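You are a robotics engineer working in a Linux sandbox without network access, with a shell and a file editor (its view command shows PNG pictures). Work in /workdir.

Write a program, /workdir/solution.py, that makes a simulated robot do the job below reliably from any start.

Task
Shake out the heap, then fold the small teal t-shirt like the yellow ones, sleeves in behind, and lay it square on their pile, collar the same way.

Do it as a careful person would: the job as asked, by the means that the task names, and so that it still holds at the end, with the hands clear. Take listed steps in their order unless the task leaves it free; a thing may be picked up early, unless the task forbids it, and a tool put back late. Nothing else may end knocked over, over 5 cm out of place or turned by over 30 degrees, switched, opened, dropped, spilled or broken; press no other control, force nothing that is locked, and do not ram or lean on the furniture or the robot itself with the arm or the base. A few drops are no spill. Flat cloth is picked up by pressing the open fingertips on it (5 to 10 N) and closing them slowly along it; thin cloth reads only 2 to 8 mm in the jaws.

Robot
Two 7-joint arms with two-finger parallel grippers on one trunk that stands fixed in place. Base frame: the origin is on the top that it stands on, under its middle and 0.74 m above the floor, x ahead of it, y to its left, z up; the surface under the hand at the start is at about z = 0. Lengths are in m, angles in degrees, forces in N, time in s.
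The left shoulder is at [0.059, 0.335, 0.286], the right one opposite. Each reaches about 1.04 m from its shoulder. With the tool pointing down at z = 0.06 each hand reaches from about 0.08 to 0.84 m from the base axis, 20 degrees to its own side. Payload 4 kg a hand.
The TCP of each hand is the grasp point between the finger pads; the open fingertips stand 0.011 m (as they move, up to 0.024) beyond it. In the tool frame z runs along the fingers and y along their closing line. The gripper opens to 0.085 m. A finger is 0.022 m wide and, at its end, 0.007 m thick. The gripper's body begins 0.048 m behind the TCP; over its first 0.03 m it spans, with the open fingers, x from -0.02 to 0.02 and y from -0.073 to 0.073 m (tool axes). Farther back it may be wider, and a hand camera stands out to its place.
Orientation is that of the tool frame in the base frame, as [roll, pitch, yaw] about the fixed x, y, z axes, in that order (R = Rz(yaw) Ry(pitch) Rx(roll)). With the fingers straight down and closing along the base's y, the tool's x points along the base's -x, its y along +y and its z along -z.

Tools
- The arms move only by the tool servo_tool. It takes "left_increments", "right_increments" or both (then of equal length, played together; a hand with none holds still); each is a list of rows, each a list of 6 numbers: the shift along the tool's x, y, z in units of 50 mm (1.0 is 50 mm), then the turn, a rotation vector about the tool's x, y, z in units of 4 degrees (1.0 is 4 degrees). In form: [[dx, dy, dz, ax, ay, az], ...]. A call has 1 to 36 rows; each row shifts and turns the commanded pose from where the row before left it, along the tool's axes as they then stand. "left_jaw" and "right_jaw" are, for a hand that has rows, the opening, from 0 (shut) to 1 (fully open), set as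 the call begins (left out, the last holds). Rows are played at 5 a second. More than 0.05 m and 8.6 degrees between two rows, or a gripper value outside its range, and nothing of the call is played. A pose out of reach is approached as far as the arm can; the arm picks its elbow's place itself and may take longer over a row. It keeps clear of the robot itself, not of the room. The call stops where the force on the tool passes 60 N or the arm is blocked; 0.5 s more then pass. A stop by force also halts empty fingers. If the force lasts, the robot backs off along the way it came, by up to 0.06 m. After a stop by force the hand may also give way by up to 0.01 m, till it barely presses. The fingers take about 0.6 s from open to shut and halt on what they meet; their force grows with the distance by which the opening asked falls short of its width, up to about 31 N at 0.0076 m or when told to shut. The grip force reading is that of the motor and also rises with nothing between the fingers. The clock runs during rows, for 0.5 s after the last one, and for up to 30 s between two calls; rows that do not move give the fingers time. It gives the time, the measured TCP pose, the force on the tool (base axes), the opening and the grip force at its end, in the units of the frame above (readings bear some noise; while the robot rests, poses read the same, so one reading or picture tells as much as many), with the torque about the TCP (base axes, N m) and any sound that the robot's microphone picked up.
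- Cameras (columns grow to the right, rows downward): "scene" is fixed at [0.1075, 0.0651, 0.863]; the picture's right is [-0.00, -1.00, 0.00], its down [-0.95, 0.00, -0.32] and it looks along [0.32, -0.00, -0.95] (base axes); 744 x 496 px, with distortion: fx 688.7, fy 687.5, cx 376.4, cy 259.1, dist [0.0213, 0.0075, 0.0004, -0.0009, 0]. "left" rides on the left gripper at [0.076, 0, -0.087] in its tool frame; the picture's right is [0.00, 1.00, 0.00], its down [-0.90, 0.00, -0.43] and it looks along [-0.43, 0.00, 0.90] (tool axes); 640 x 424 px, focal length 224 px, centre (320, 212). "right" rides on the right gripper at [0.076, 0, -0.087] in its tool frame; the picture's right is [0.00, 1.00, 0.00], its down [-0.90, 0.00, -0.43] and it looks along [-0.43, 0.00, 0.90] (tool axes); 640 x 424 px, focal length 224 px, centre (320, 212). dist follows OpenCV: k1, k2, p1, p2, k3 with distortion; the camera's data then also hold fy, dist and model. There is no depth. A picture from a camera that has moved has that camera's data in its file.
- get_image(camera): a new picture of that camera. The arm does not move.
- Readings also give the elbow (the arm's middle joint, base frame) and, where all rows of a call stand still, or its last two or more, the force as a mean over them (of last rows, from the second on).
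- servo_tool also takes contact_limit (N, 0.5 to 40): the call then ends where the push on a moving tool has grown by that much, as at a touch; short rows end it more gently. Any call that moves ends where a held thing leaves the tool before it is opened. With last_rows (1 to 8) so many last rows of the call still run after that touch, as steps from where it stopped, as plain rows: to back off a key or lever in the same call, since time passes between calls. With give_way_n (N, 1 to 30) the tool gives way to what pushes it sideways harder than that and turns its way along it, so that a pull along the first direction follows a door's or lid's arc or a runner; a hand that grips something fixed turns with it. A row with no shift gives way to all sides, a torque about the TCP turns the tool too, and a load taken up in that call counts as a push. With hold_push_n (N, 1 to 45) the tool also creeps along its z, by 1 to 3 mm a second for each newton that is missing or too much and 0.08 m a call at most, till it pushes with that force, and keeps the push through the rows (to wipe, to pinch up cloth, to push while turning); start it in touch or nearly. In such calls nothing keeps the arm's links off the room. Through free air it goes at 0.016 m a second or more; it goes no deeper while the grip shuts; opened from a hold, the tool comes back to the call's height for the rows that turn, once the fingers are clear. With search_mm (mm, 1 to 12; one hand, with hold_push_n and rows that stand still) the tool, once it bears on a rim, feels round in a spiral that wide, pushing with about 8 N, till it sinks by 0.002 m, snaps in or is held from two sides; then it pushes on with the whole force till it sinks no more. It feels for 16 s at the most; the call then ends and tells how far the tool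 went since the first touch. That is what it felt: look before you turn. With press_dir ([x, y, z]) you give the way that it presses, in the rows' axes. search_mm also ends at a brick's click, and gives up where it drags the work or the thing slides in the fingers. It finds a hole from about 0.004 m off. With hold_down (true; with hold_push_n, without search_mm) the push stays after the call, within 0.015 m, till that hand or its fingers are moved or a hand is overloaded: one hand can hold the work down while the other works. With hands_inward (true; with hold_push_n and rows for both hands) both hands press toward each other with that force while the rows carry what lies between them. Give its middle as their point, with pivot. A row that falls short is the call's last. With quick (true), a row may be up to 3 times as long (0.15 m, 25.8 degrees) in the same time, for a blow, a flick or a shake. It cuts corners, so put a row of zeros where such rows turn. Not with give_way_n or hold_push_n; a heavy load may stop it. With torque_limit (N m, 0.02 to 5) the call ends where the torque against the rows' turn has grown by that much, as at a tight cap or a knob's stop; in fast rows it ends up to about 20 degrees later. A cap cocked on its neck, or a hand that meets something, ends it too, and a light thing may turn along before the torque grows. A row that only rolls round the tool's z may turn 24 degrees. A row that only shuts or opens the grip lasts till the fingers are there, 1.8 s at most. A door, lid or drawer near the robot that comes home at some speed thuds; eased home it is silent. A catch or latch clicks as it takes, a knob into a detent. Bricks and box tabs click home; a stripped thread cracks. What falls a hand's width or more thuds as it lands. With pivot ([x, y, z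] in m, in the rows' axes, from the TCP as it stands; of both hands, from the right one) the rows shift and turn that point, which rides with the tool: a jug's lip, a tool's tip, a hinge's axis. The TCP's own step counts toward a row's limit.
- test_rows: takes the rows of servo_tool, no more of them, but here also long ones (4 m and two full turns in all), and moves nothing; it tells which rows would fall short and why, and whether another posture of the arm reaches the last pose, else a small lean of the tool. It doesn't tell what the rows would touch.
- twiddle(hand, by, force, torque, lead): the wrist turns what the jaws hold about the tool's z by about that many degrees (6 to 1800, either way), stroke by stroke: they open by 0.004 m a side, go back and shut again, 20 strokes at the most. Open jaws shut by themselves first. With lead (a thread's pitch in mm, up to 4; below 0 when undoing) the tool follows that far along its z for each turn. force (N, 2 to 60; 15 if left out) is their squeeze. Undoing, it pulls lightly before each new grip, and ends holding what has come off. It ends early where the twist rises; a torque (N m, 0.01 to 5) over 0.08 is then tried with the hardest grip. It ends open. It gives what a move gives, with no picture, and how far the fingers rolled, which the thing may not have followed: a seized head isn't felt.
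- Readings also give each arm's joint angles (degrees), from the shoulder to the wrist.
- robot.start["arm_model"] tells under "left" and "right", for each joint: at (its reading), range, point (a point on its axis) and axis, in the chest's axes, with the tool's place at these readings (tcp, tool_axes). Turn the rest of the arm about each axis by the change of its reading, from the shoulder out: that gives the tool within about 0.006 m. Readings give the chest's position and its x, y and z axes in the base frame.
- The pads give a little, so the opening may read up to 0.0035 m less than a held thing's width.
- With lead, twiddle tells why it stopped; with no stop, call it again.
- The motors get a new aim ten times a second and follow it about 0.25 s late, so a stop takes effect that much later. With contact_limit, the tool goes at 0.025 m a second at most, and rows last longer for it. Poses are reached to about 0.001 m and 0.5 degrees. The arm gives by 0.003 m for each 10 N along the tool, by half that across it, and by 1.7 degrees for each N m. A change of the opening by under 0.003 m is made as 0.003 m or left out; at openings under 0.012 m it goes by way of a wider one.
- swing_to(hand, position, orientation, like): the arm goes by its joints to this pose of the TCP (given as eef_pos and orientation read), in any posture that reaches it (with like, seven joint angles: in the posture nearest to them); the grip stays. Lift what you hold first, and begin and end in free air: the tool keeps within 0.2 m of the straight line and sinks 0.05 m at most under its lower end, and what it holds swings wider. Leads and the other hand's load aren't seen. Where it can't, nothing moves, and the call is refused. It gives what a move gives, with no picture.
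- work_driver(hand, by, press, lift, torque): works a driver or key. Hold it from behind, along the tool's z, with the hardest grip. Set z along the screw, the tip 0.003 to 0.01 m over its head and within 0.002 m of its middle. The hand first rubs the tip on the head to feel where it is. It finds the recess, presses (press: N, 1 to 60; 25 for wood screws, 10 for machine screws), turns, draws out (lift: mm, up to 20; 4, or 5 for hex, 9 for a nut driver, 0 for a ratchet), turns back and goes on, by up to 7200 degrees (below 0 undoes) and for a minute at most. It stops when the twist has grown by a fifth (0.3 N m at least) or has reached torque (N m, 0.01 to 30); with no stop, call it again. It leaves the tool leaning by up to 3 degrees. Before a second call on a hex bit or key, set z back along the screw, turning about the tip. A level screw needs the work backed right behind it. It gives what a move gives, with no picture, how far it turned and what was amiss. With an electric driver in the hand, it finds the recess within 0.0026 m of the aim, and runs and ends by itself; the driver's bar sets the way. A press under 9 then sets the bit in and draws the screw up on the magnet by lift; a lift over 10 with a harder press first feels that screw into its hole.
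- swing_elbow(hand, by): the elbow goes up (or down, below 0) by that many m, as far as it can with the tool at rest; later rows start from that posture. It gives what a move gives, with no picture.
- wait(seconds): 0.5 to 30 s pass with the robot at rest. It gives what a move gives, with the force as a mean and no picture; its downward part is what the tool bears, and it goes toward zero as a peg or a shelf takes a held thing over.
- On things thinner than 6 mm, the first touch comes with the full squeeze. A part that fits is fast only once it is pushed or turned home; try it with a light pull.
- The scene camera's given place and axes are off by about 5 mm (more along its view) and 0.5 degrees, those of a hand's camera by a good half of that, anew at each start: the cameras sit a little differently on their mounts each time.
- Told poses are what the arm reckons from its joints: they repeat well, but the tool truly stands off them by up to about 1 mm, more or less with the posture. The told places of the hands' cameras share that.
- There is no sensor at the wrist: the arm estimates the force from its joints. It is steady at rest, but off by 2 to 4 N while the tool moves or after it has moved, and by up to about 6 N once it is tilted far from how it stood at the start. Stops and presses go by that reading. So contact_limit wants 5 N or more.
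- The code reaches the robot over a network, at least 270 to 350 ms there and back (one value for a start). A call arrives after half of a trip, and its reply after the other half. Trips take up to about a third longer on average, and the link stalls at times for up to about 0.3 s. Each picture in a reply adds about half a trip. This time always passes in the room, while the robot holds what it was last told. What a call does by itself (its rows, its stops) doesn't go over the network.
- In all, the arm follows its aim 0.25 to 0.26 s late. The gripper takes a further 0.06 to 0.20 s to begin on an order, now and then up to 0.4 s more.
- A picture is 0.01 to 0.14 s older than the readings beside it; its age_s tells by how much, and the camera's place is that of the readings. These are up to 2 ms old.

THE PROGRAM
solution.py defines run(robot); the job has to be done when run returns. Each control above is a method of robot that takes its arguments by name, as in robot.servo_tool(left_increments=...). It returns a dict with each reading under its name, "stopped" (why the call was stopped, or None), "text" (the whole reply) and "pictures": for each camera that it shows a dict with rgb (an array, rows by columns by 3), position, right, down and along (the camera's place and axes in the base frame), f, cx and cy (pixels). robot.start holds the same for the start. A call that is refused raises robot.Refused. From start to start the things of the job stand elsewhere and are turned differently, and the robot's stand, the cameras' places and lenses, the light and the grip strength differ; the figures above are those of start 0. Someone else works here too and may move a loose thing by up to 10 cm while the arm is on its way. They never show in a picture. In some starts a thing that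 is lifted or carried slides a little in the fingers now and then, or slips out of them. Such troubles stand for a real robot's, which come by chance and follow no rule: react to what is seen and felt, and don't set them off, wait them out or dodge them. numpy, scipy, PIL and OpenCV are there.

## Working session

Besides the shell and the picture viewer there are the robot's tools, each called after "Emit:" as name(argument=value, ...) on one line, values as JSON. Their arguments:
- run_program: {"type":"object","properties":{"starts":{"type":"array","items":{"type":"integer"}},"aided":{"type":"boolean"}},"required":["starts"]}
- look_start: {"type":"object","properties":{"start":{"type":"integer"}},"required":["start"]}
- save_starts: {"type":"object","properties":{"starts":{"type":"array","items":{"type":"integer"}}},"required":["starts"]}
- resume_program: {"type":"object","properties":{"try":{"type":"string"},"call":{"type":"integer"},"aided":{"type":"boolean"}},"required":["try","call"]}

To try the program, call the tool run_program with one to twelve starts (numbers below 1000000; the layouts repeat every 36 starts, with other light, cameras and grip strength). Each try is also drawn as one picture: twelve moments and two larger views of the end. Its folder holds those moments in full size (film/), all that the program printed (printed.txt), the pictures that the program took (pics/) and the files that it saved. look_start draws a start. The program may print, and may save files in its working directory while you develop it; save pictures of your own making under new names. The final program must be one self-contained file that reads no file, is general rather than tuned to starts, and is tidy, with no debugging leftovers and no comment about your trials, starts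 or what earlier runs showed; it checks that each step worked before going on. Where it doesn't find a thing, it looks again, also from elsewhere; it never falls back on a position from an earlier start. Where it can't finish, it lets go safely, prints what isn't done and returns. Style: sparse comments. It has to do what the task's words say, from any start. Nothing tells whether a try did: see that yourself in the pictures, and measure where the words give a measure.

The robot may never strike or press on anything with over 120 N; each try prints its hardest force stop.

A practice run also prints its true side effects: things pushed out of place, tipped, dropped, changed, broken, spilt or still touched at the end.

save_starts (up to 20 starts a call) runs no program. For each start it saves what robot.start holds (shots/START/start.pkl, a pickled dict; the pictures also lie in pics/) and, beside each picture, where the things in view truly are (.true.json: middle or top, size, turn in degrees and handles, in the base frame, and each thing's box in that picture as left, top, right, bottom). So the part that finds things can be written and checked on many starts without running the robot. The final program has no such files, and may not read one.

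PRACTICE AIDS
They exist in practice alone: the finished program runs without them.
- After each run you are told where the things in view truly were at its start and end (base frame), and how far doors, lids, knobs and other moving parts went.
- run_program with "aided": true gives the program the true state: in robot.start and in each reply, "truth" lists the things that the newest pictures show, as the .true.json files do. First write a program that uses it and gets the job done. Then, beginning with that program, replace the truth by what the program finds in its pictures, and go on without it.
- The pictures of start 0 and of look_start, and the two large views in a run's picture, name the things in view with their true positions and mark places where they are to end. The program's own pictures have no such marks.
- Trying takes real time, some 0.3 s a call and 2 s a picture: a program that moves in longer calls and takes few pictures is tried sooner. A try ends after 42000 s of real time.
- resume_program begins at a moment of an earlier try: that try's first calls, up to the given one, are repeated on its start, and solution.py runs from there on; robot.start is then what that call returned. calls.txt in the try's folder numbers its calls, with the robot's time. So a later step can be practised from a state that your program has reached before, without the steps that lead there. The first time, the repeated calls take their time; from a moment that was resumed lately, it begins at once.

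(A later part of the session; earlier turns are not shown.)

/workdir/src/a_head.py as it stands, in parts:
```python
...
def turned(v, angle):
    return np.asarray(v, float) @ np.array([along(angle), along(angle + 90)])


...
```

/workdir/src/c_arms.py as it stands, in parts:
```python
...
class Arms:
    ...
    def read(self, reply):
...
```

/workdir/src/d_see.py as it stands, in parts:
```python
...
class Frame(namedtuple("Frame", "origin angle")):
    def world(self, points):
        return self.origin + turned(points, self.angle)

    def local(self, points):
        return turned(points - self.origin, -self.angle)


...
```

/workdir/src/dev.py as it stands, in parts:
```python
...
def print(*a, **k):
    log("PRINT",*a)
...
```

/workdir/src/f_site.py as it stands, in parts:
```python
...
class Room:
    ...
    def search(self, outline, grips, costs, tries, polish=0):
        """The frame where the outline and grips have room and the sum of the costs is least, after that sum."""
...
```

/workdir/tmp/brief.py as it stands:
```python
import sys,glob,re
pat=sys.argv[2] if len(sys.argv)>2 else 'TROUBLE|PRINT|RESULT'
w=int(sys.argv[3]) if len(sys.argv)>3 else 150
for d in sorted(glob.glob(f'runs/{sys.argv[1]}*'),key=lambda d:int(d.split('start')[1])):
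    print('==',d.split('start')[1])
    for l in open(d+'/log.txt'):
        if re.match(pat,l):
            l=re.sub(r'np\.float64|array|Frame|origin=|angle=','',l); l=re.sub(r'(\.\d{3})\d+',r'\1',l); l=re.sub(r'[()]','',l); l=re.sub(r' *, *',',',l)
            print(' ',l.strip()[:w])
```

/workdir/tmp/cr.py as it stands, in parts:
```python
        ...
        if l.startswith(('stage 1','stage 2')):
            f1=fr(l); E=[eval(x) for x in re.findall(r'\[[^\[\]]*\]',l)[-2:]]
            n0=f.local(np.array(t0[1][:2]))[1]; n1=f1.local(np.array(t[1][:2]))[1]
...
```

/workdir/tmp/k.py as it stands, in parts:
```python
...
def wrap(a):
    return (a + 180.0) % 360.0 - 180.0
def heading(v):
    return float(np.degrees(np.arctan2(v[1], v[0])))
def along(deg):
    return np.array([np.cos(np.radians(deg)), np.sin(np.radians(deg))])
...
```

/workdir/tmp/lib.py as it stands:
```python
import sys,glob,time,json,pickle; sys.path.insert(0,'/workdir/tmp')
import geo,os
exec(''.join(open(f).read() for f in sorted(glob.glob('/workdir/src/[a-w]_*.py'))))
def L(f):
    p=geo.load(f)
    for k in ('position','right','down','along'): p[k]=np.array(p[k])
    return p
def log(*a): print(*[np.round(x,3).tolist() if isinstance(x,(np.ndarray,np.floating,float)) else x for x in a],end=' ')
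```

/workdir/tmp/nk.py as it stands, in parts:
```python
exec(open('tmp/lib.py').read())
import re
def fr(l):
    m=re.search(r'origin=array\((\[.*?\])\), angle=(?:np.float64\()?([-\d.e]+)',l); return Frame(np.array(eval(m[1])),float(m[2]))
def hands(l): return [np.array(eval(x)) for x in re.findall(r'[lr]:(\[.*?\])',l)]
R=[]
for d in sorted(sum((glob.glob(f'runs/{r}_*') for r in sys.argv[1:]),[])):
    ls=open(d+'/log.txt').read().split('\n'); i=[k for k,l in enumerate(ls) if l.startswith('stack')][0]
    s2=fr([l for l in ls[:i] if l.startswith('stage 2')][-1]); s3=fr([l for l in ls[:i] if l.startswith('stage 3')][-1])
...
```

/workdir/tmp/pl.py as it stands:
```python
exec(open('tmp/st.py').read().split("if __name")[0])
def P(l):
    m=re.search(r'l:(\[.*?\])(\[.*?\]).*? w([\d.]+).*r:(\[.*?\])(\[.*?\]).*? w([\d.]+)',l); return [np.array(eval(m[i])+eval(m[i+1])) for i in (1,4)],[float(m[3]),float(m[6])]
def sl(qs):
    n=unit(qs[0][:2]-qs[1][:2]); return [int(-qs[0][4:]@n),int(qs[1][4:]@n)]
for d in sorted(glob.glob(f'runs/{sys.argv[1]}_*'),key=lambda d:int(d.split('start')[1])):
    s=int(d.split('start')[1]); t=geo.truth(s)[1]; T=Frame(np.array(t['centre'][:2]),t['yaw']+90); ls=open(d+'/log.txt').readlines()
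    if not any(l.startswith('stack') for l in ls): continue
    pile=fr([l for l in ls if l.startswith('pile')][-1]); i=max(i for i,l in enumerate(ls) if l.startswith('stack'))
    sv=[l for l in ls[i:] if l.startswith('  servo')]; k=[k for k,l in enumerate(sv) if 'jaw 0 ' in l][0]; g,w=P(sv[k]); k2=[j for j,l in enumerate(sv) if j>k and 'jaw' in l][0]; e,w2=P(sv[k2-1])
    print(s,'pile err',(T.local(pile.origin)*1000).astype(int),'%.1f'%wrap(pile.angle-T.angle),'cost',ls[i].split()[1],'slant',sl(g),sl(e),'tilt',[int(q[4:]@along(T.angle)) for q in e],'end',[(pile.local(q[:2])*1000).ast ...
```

Emit:
run_program(starts=[85,86,87,88,89,90,91,92,93,94,95,96], aided=true)

```text
start 85: the program ran to its end; ended at 347 s after 179 calls; force stops 0; side effects: none; picture: runs/020_start85/film.png
truly, at the start (base frame, m): small teal t-shirt middle [0.202, -0.039, 0.031], its own corners (two of the hem, then the upper outer ends) [[0.234, -0.027, 0.008], [0.208, -0.021, 0.001], [0.141, 0.045, 0.001], [0.232, -0.139, 0.002]], the middle of its top edge [0.159, -0.058, 0.002], 21% lying open; folded yellow t-shirt middle [0.285, 0.235, 0.031], turned 75.0 degrees; folded yellow t-shirt middle [0.289, 0.243, 0.01], turned 72.0 degrees
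truly, at the end (base frame, m): small teal t-shirt middle [0.289, 0.237, 0.057], its own corners (two of the hem, then the upper outer ends) [[0.178, 0.227, 0.047], [0.228, 0.367, 0.043], [0.289, 0.309, 0.063], [0.226, 0.184, 0.057]], the middle of its top edge [0.188, 0.241, 0.047], 29% lying open; folded yellow t-shirt middle [0.285, 0.235, 0.031], turned 75.0 degrees; folded yellow t-shirt middle [0.289, 0.243, 0.01], turned 72.0 degrees

start 86: the program ran to its end; ended at 361 s after 183 calls; force stops 0; side effects: none; picture: runs/020_start86/film.png
truly, at the start (base frame, m): small teal t-shirt middle [0.305, 0.068, 0.031], its own corners (two of the hem, then the upper outer ends) [[0.338, 0.07, 0.008], [0.315, 0.084, 0.001], [0.272, 0.166, 0.001], [0.304, -0.036, 0.002]], the middle of its top edge [0.258, 0.063, 0.002], 21% lying open; folded yellow t-shirt middle [0.324, 0.389, 0.031], turned 86.0 degrees; folded yellow t-shirt middle [0.326, 0.401, 0.01], turned 83.0 degrees
truly, at the end (base frame, m): small teal t-shirt middle [0.325, 0.39, 0.054], its own corners (two of the hem, then the upper outer ends) [[0.228, 0.351, 0.049], [0.225, 0.44, 0.048], [0.276, 0.457, 0.052], [0.303, 0.326, 0.062]], the middle of its top edge [0.214, 0.385, 0.043], 28% lying open; folded yellow t-shirt middle [0.324, 0.389, 0.031], turned 86.0 degrees; folded yellow t-shirt middle [0.326, 0.401, 0.01], turned 83.0 degrees

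start 87: the program ran to its end; ended at 686 s after 370 calls; force stops 0; side effects: none; picture: runs/020_start87/film.png
truly, at the start (base frame, m): small teal t-shirt middle [0.373, -0.054, 0.031], its own corners (two of the hem, then the upper outer ends) [[0.381, -0.021, 0.008], [0.361, -0.038, 0.001], [0.269, -0.054, 0.001], [0.471, -0.087, 0.002]], the middle of its top edge [0.363, -0.099, 0.002], 21% lying open; folded yellow t-shirt middle [0.183, 0.158, 0.031], turned 150.0 degrees; folded yellow t-shirt middle [0.179, 0.159, 0.01], turned 148.0 degrees
truly, at the end (base frame, m): small teal t-shirt middle [0.119, 0.078, 0.054], its own corners (two of the hem, then the upper outer ends) [[0.18, 0.033, 0.011], [0.055, 0.162, 0.006], [0.013, 0.164, 0.012], [0.111, 0.062, 0.026]], the middle of its top edge [0.105, 0.013, 0.002], 21% lying open; folded yellow t-shirt middle [0.183, 0.158, 0.031], turned 150.0 degrees; folded yellow t-shirt middle [0.179, 0.159, 0.01], turned 148.0 degrees

start 88: the program ran to its end; ended at 330 s after 172 calls; force stops 0; side effects: none; picture: runs/020_start88/film.png
truly, at the start (base frame, m): small teal t-shirt middle [0.322, -0.003, 0.031], its own corners (two of the hem, then the upper outer ends) [[0.354, -0.016, 0.008], [0.339, 0.006, 0.001], [0.335, 0.1, 0.001], [0.276, -0.096, 0.002]], the middle of its top edge [0.278, 0.013, 0.002], 22% lying open; folded yellow t-shirt middle [0.517, 0.231, 0.031], turned 32.0 degrees; folded yellow t-shirt middle [0.526, 0.235, 0.01], turned 29.0 degrees
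truly, at the end (base frame, m): small teal t-shirt middle [0.507, 0.226, 0.052], its own corners (two of the hem, then the upper outer ends) [[0.377, 0.254, 0.036], [0.487, 0.318, 0.05], [0.467, 0.259, 0.051], [0.427, 0.284, 0.047]], the middle of its top edge [0.458, 0.326, 0.043], 32% lying open; folded yellow t-shirt middle [0.517, 0.231, 0.031], turned 32.0 degrees; folded yellow t-shirt middle [0.526, 0.235, 0.01], turned 29.0 degrees

start 89: the program ran to its end; ended at 330 s after 174 calls; force stops 0; side effects: none; picture: runs/020_start89/film.png
truly, at the start (base frame, m): small teal t-shirt middle [0.347, 0.05, 0.031], its own corners (two of the hem, then the upper outer ends) [[0.371, 0.026, 0.008], [0.366, 0.052, 0.001], [0.4, 0.14, 0.001], [0.268, -0.017, 0.002]], the middle of its top edge [0.313, 0.082, 0.002], 21% lying open; folded yellow t-shirt middle [0.541, 0.316, 0.031], turned 49.0 degrees; folded yellow t-shirt middle [0.545, 0.321, 0.01], turned 46.0 degrees
truly, at the end (base frame, m): small teal t-shirt middle [0.533, 0.313, 0.054], its own corners (two of the hem, then the upper outer ends) [[0.377, 0.302, 0.01], [0.489, 0.406, 0.05], [0.552, 0.379, 0.05], [0.443, 0.258, 0.056]], the middle of its top edge [0.467, 0.398, 0.045], 30% lying open; folded yellow t-shirt middle [0.542, 0.316, 0.031], turned 49.0 degrees; folded yellow t-shirt middle [0.545, 0.321, 0.01], turned 46.0 degrees

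start 90: the program ran to its end; ended at 366 s after 184 calls; force stops 0; side effects: none; picture: runs/020_start90/film.png
truly, at the start (base frame, m): small teal t-shirt middle [0.231, -0.071, 0.031], its own corners (two of the hem, then the upper outer ends) [[0.265, -0.072, 0.008], [0.243, -0.056, 0.001], [0.206, 0.03, 0.001], [0.222, -0.174, 0.002]], the middle of its top edge [0.184, -0.072, 0.002], 21% lying open; folded yellow t-shirt middle [0.302, 0.237, 0.031], turned 90.0 degrees; folded yellow t-shirt middle [0.303, 0.247, 0.01], turned 87.0 degrees
truly, at the end (base frame, m): small teal t-shirt middle [0.299, 0.233, 0.054], its own corners (two of the hem, then the upper outer ends) [[0.193, 0.158, 0.043], [0.191, 0.288, 0.049], [0.298, 0.29, 0.057], [0.261, 0.186, 0.063]], the middle of its top edge [0.196, 0.221, 0.046], 30% lying open; folded yellow t-shirt middle [0.302, 0.237, 0.031], turned 90.0 degrees; folded yellow t-shirt middle [0.303, 0.247, 0.01], turned 87.0 degrees

start 91: the program ran to its end; ended at 373 s after 189 calls; force stops 0; side effects: none; picture: runs/020_start91/film.png
truly, at the start (base frame, m): small teal t-shirt middle [0.241, -0.071, 0.031], its own corners (two of the hem, then the upper outer ends) [[0.266, -0.093, 0.008], [0.26, -0.068, 0.001], [0.29, 0.021, 0.001], [0.166, -0.142, 0.002]], the middle of its top edge [0.206, -0.04, 0.002], 21% lying open; folded yellow t-shirt middle [0.462, 0.158, 0.031], turned 20.0 degrees; folded yellow t-shirt middle [0.468, 0.155, 0.01], turned 17.0 degrees
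truly, at the end (base frame, m): small teal t-shirt middle [0.458, 0.157, 0.055], its own corners (two of the hem, then the upper outer ends) [[0.383, 0.216, 0.05], [0.464, 0.277, 0.052], [0.408, 0.202, 0.068], [0.4, 0.157, 0.051]], the middle of its top edge [0.427, 0.263, 0.048], 29% lying open; folded yellow t-shirt middle [0.462, 0.158, 0.031], turned 20.0 degrees; folded yellow t-shirt middle [0.468, 0.155, 0.01], turned 17.0 degrees

start 92: the program ran to its end; ended at 842 s after 408 calls; force stops 0; side effects: none; picture: runs/020_start92/film.png
truly, at the start (base frame, m): small teal t-shirt middle [0.371, 0.155, 0.031], its own corners (two of the hem, then the upper outer ends) [[0.4, 0.173, 0.008], [0.373, 0.174, 0.001], [0.296, 0.228, 0.001], [0.418, 0.063, 0.002]], the middle of its top edge [0.331, 0.13, 0.002], 22% lying open; folded yellow t-shirt middle [0.339, 0.44, 0.031], turned 119.0 degrees; folded yellow t-shirt middle [0.337, 0.452, 0.01], turned 117.0 degrees
truly, at the end (base frame, m): small teal t-shirt middle [0.346, 0.452, 0.057], its own corners (two of the hem, then the upper outer ends) [[0.306, 0.382, 0.049], [0.245, 0.462, 0.045], [0.3, 0.499, 0.07], [0.312, 0.445, 0.052]], the middle of its top edge [0.244, 0.393, 0.043], 28% lying open; folded yellow t-shirt middle [0.339, 0.44, 0.031], turned 119.0 degrees; folded yellow t-shirt middle [0.337, 0.452, 0.01], turned 117.0 degrees

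start 93: the program ran to its end; ended at 371 s after 185 calls; force stops 0; side effects: none; picture: runs/020_start93/film.png
truly, at the start (base frame, m): small teal t-shirt middle [0.307, 0.149, 0.031], its own corners (two of the hem, then the upper outer ends) [[0.281, 0.127, 0.008], [0.308, 0.13, 0.001], [0.391, 0.087, 0.001], [0.248, 0.234, 0.002]], the middle of its top edge [0.343, 0.18, 0.002], 21% lying open; folded yellow t-shirt middle [0.24, -0.104, 0.031], turned -87.0 degrees; folded yellow t-shirt middle [0.241, -0.111, 0.01], turned -89.0 degrees
truly, at the end (base frame, m): small teal t-shirt middle [0.246, -0.099, 0.056], its own corners (two of the hem, then the upper outer ends) [[0.324, -0.033, 0.051], [0.323, -0.124, 0.044], [0.292, -0.167, 0.061], [0.301, -0.093, 0.06]], the middle of its top edge [0.363, -0.083, 0.031], 29% lying open; folded yellow t-shirt middle [0.24, -0.104, 0.031], turned -86.0 degrees; folded yellow t-shirt middle [0.241, -0.111, 0.01], turned -89.0 degrees

start 94: the program ran to its end; ended at 511 s after 256 calls; force stops 0; side effects: none; picture: runs/020_start94/film.png
truly, at the start (base frame, m): small teal t-shirt middle [0.28, 0.145, 0.031], its own corners (two of the hem, then the upper outer ends) [[0.246, 0.145, 0.008], [0.268, 0.13, 0.001], [0.306, 0.044, 0.001], [0.289, 0.248, 0.002]], the middle of its top edge [0.327, 0.146, 0.002], 21% lying open; folded yellow t-shirt middle [0.237, -0.137, 0.031], turned -60.0 degrees; folded yellow t-shirt middle [0.239, -0.148, 0.01], turned -63.0 degrees
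truly, at the end (base frame, m): small teal t-shirt middle [0.235, -0.134, 0.055], its own corners (two of the hem, then the upper outer ends) [[0.289, -0.045, 0.054], [0.326, -0.112, 0.047], [0.285, -0.117, 0.046], [0.286, -0.088, 0.051]], the middle of its top edge [0.334, -0.074, 0.043], 30% lying open; folded yellow t-shirt middle [0.237, -0.137, 0.031], turned -60.0 degrees; folded yellow t-shirt middle [0.239, -0.148, 0.01], turned -63.0 degrees

start 95: the program ran to its end; ended at 824 s after 406 calls; force stops 0; side effects: none; picture: runs/020_start95/film.png
truly, at the start (base frame, m): small teal t-shirt middle [0.445, 0.107, 0.031], its own corners (two of the hem, then the upper outer ends) [[0.474, 0.089, 0.008], [0.463, 0.113, 0.001], [0.477, 0.206, 0.001], [0.384, 0.024, 0.002]], the middle of its top edge [0.405, 0.131, 0.002], 21% lying open; folded yellow t-shirt middle [0.662, 0.299, 0.031], turned 64.0 degrees; folded yellow t-shirt middle [0.665, 0.304, 0.01], turned 62.0 degrees
truly, at the end (base frame, m): small teal t-shirt middle [0.661, 0.291, 0.055], its own corners (two of the hem, then the upper outer ends) [[0.584, 0.271, 0.046], [0.61, 0.369, 0.046], [0.649, 0.349, 0.056], [0.605, 0.256, 0.054]], the middle of its top edge [0.546, 0.336, 0.035], 31% lying open; folded yellow t-shirt middle [0.662, 0.299, 0.031], turned 64.0 degrees; folded yellow t-shirt middle [0.665, 0.304, 0.01], turned 62.0 degrees

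start 96: the program ran to its end; ended at 349 s after 176 calls; force stops 0; side effects: none; picture: runs/020_start96/film.png
truly, at the start (base frame, m): small teal t-shirt middle [0.339, -0.046, 0.031], its own corners (two of the hem, then the upper outer ends) [[0.372, -0.045, 0.008], [0.35, -0.031, 0.001], [0.308, 0.053, 0.001], [0.335, -0.15, 0.002]], the middle of its top edge [0.292, -0.05, 0.002], 21% lying open; folded yellow t-shirt middle [0.396, 0.226, 0.031], turned 102.0 degrees; folded yellow t-shirt middle [0.394, 0.228, 0.01], turned 99.0 degrees
truly, at the end (base frame, m): small teal t-shirt middle [0.402, 0.225, 0.054], its own corners (two of the hem, then the upper outer ends) [[0.323, 0.172, 0.05], [0.294, 0.272, 0.046], [0.367, 0.211, 0.046], [0.394, 0.167, 0.054]], the middle of its top edge [0.291, 0.2, 0.043], 29% lying open; folded yellow t-shirt middle [0.396, 0.226, 0.031], turned 102.0 degrees; folded yellow t-shirt middle [0.394, 0.228, 0.01], turned 99.0 degrees
```

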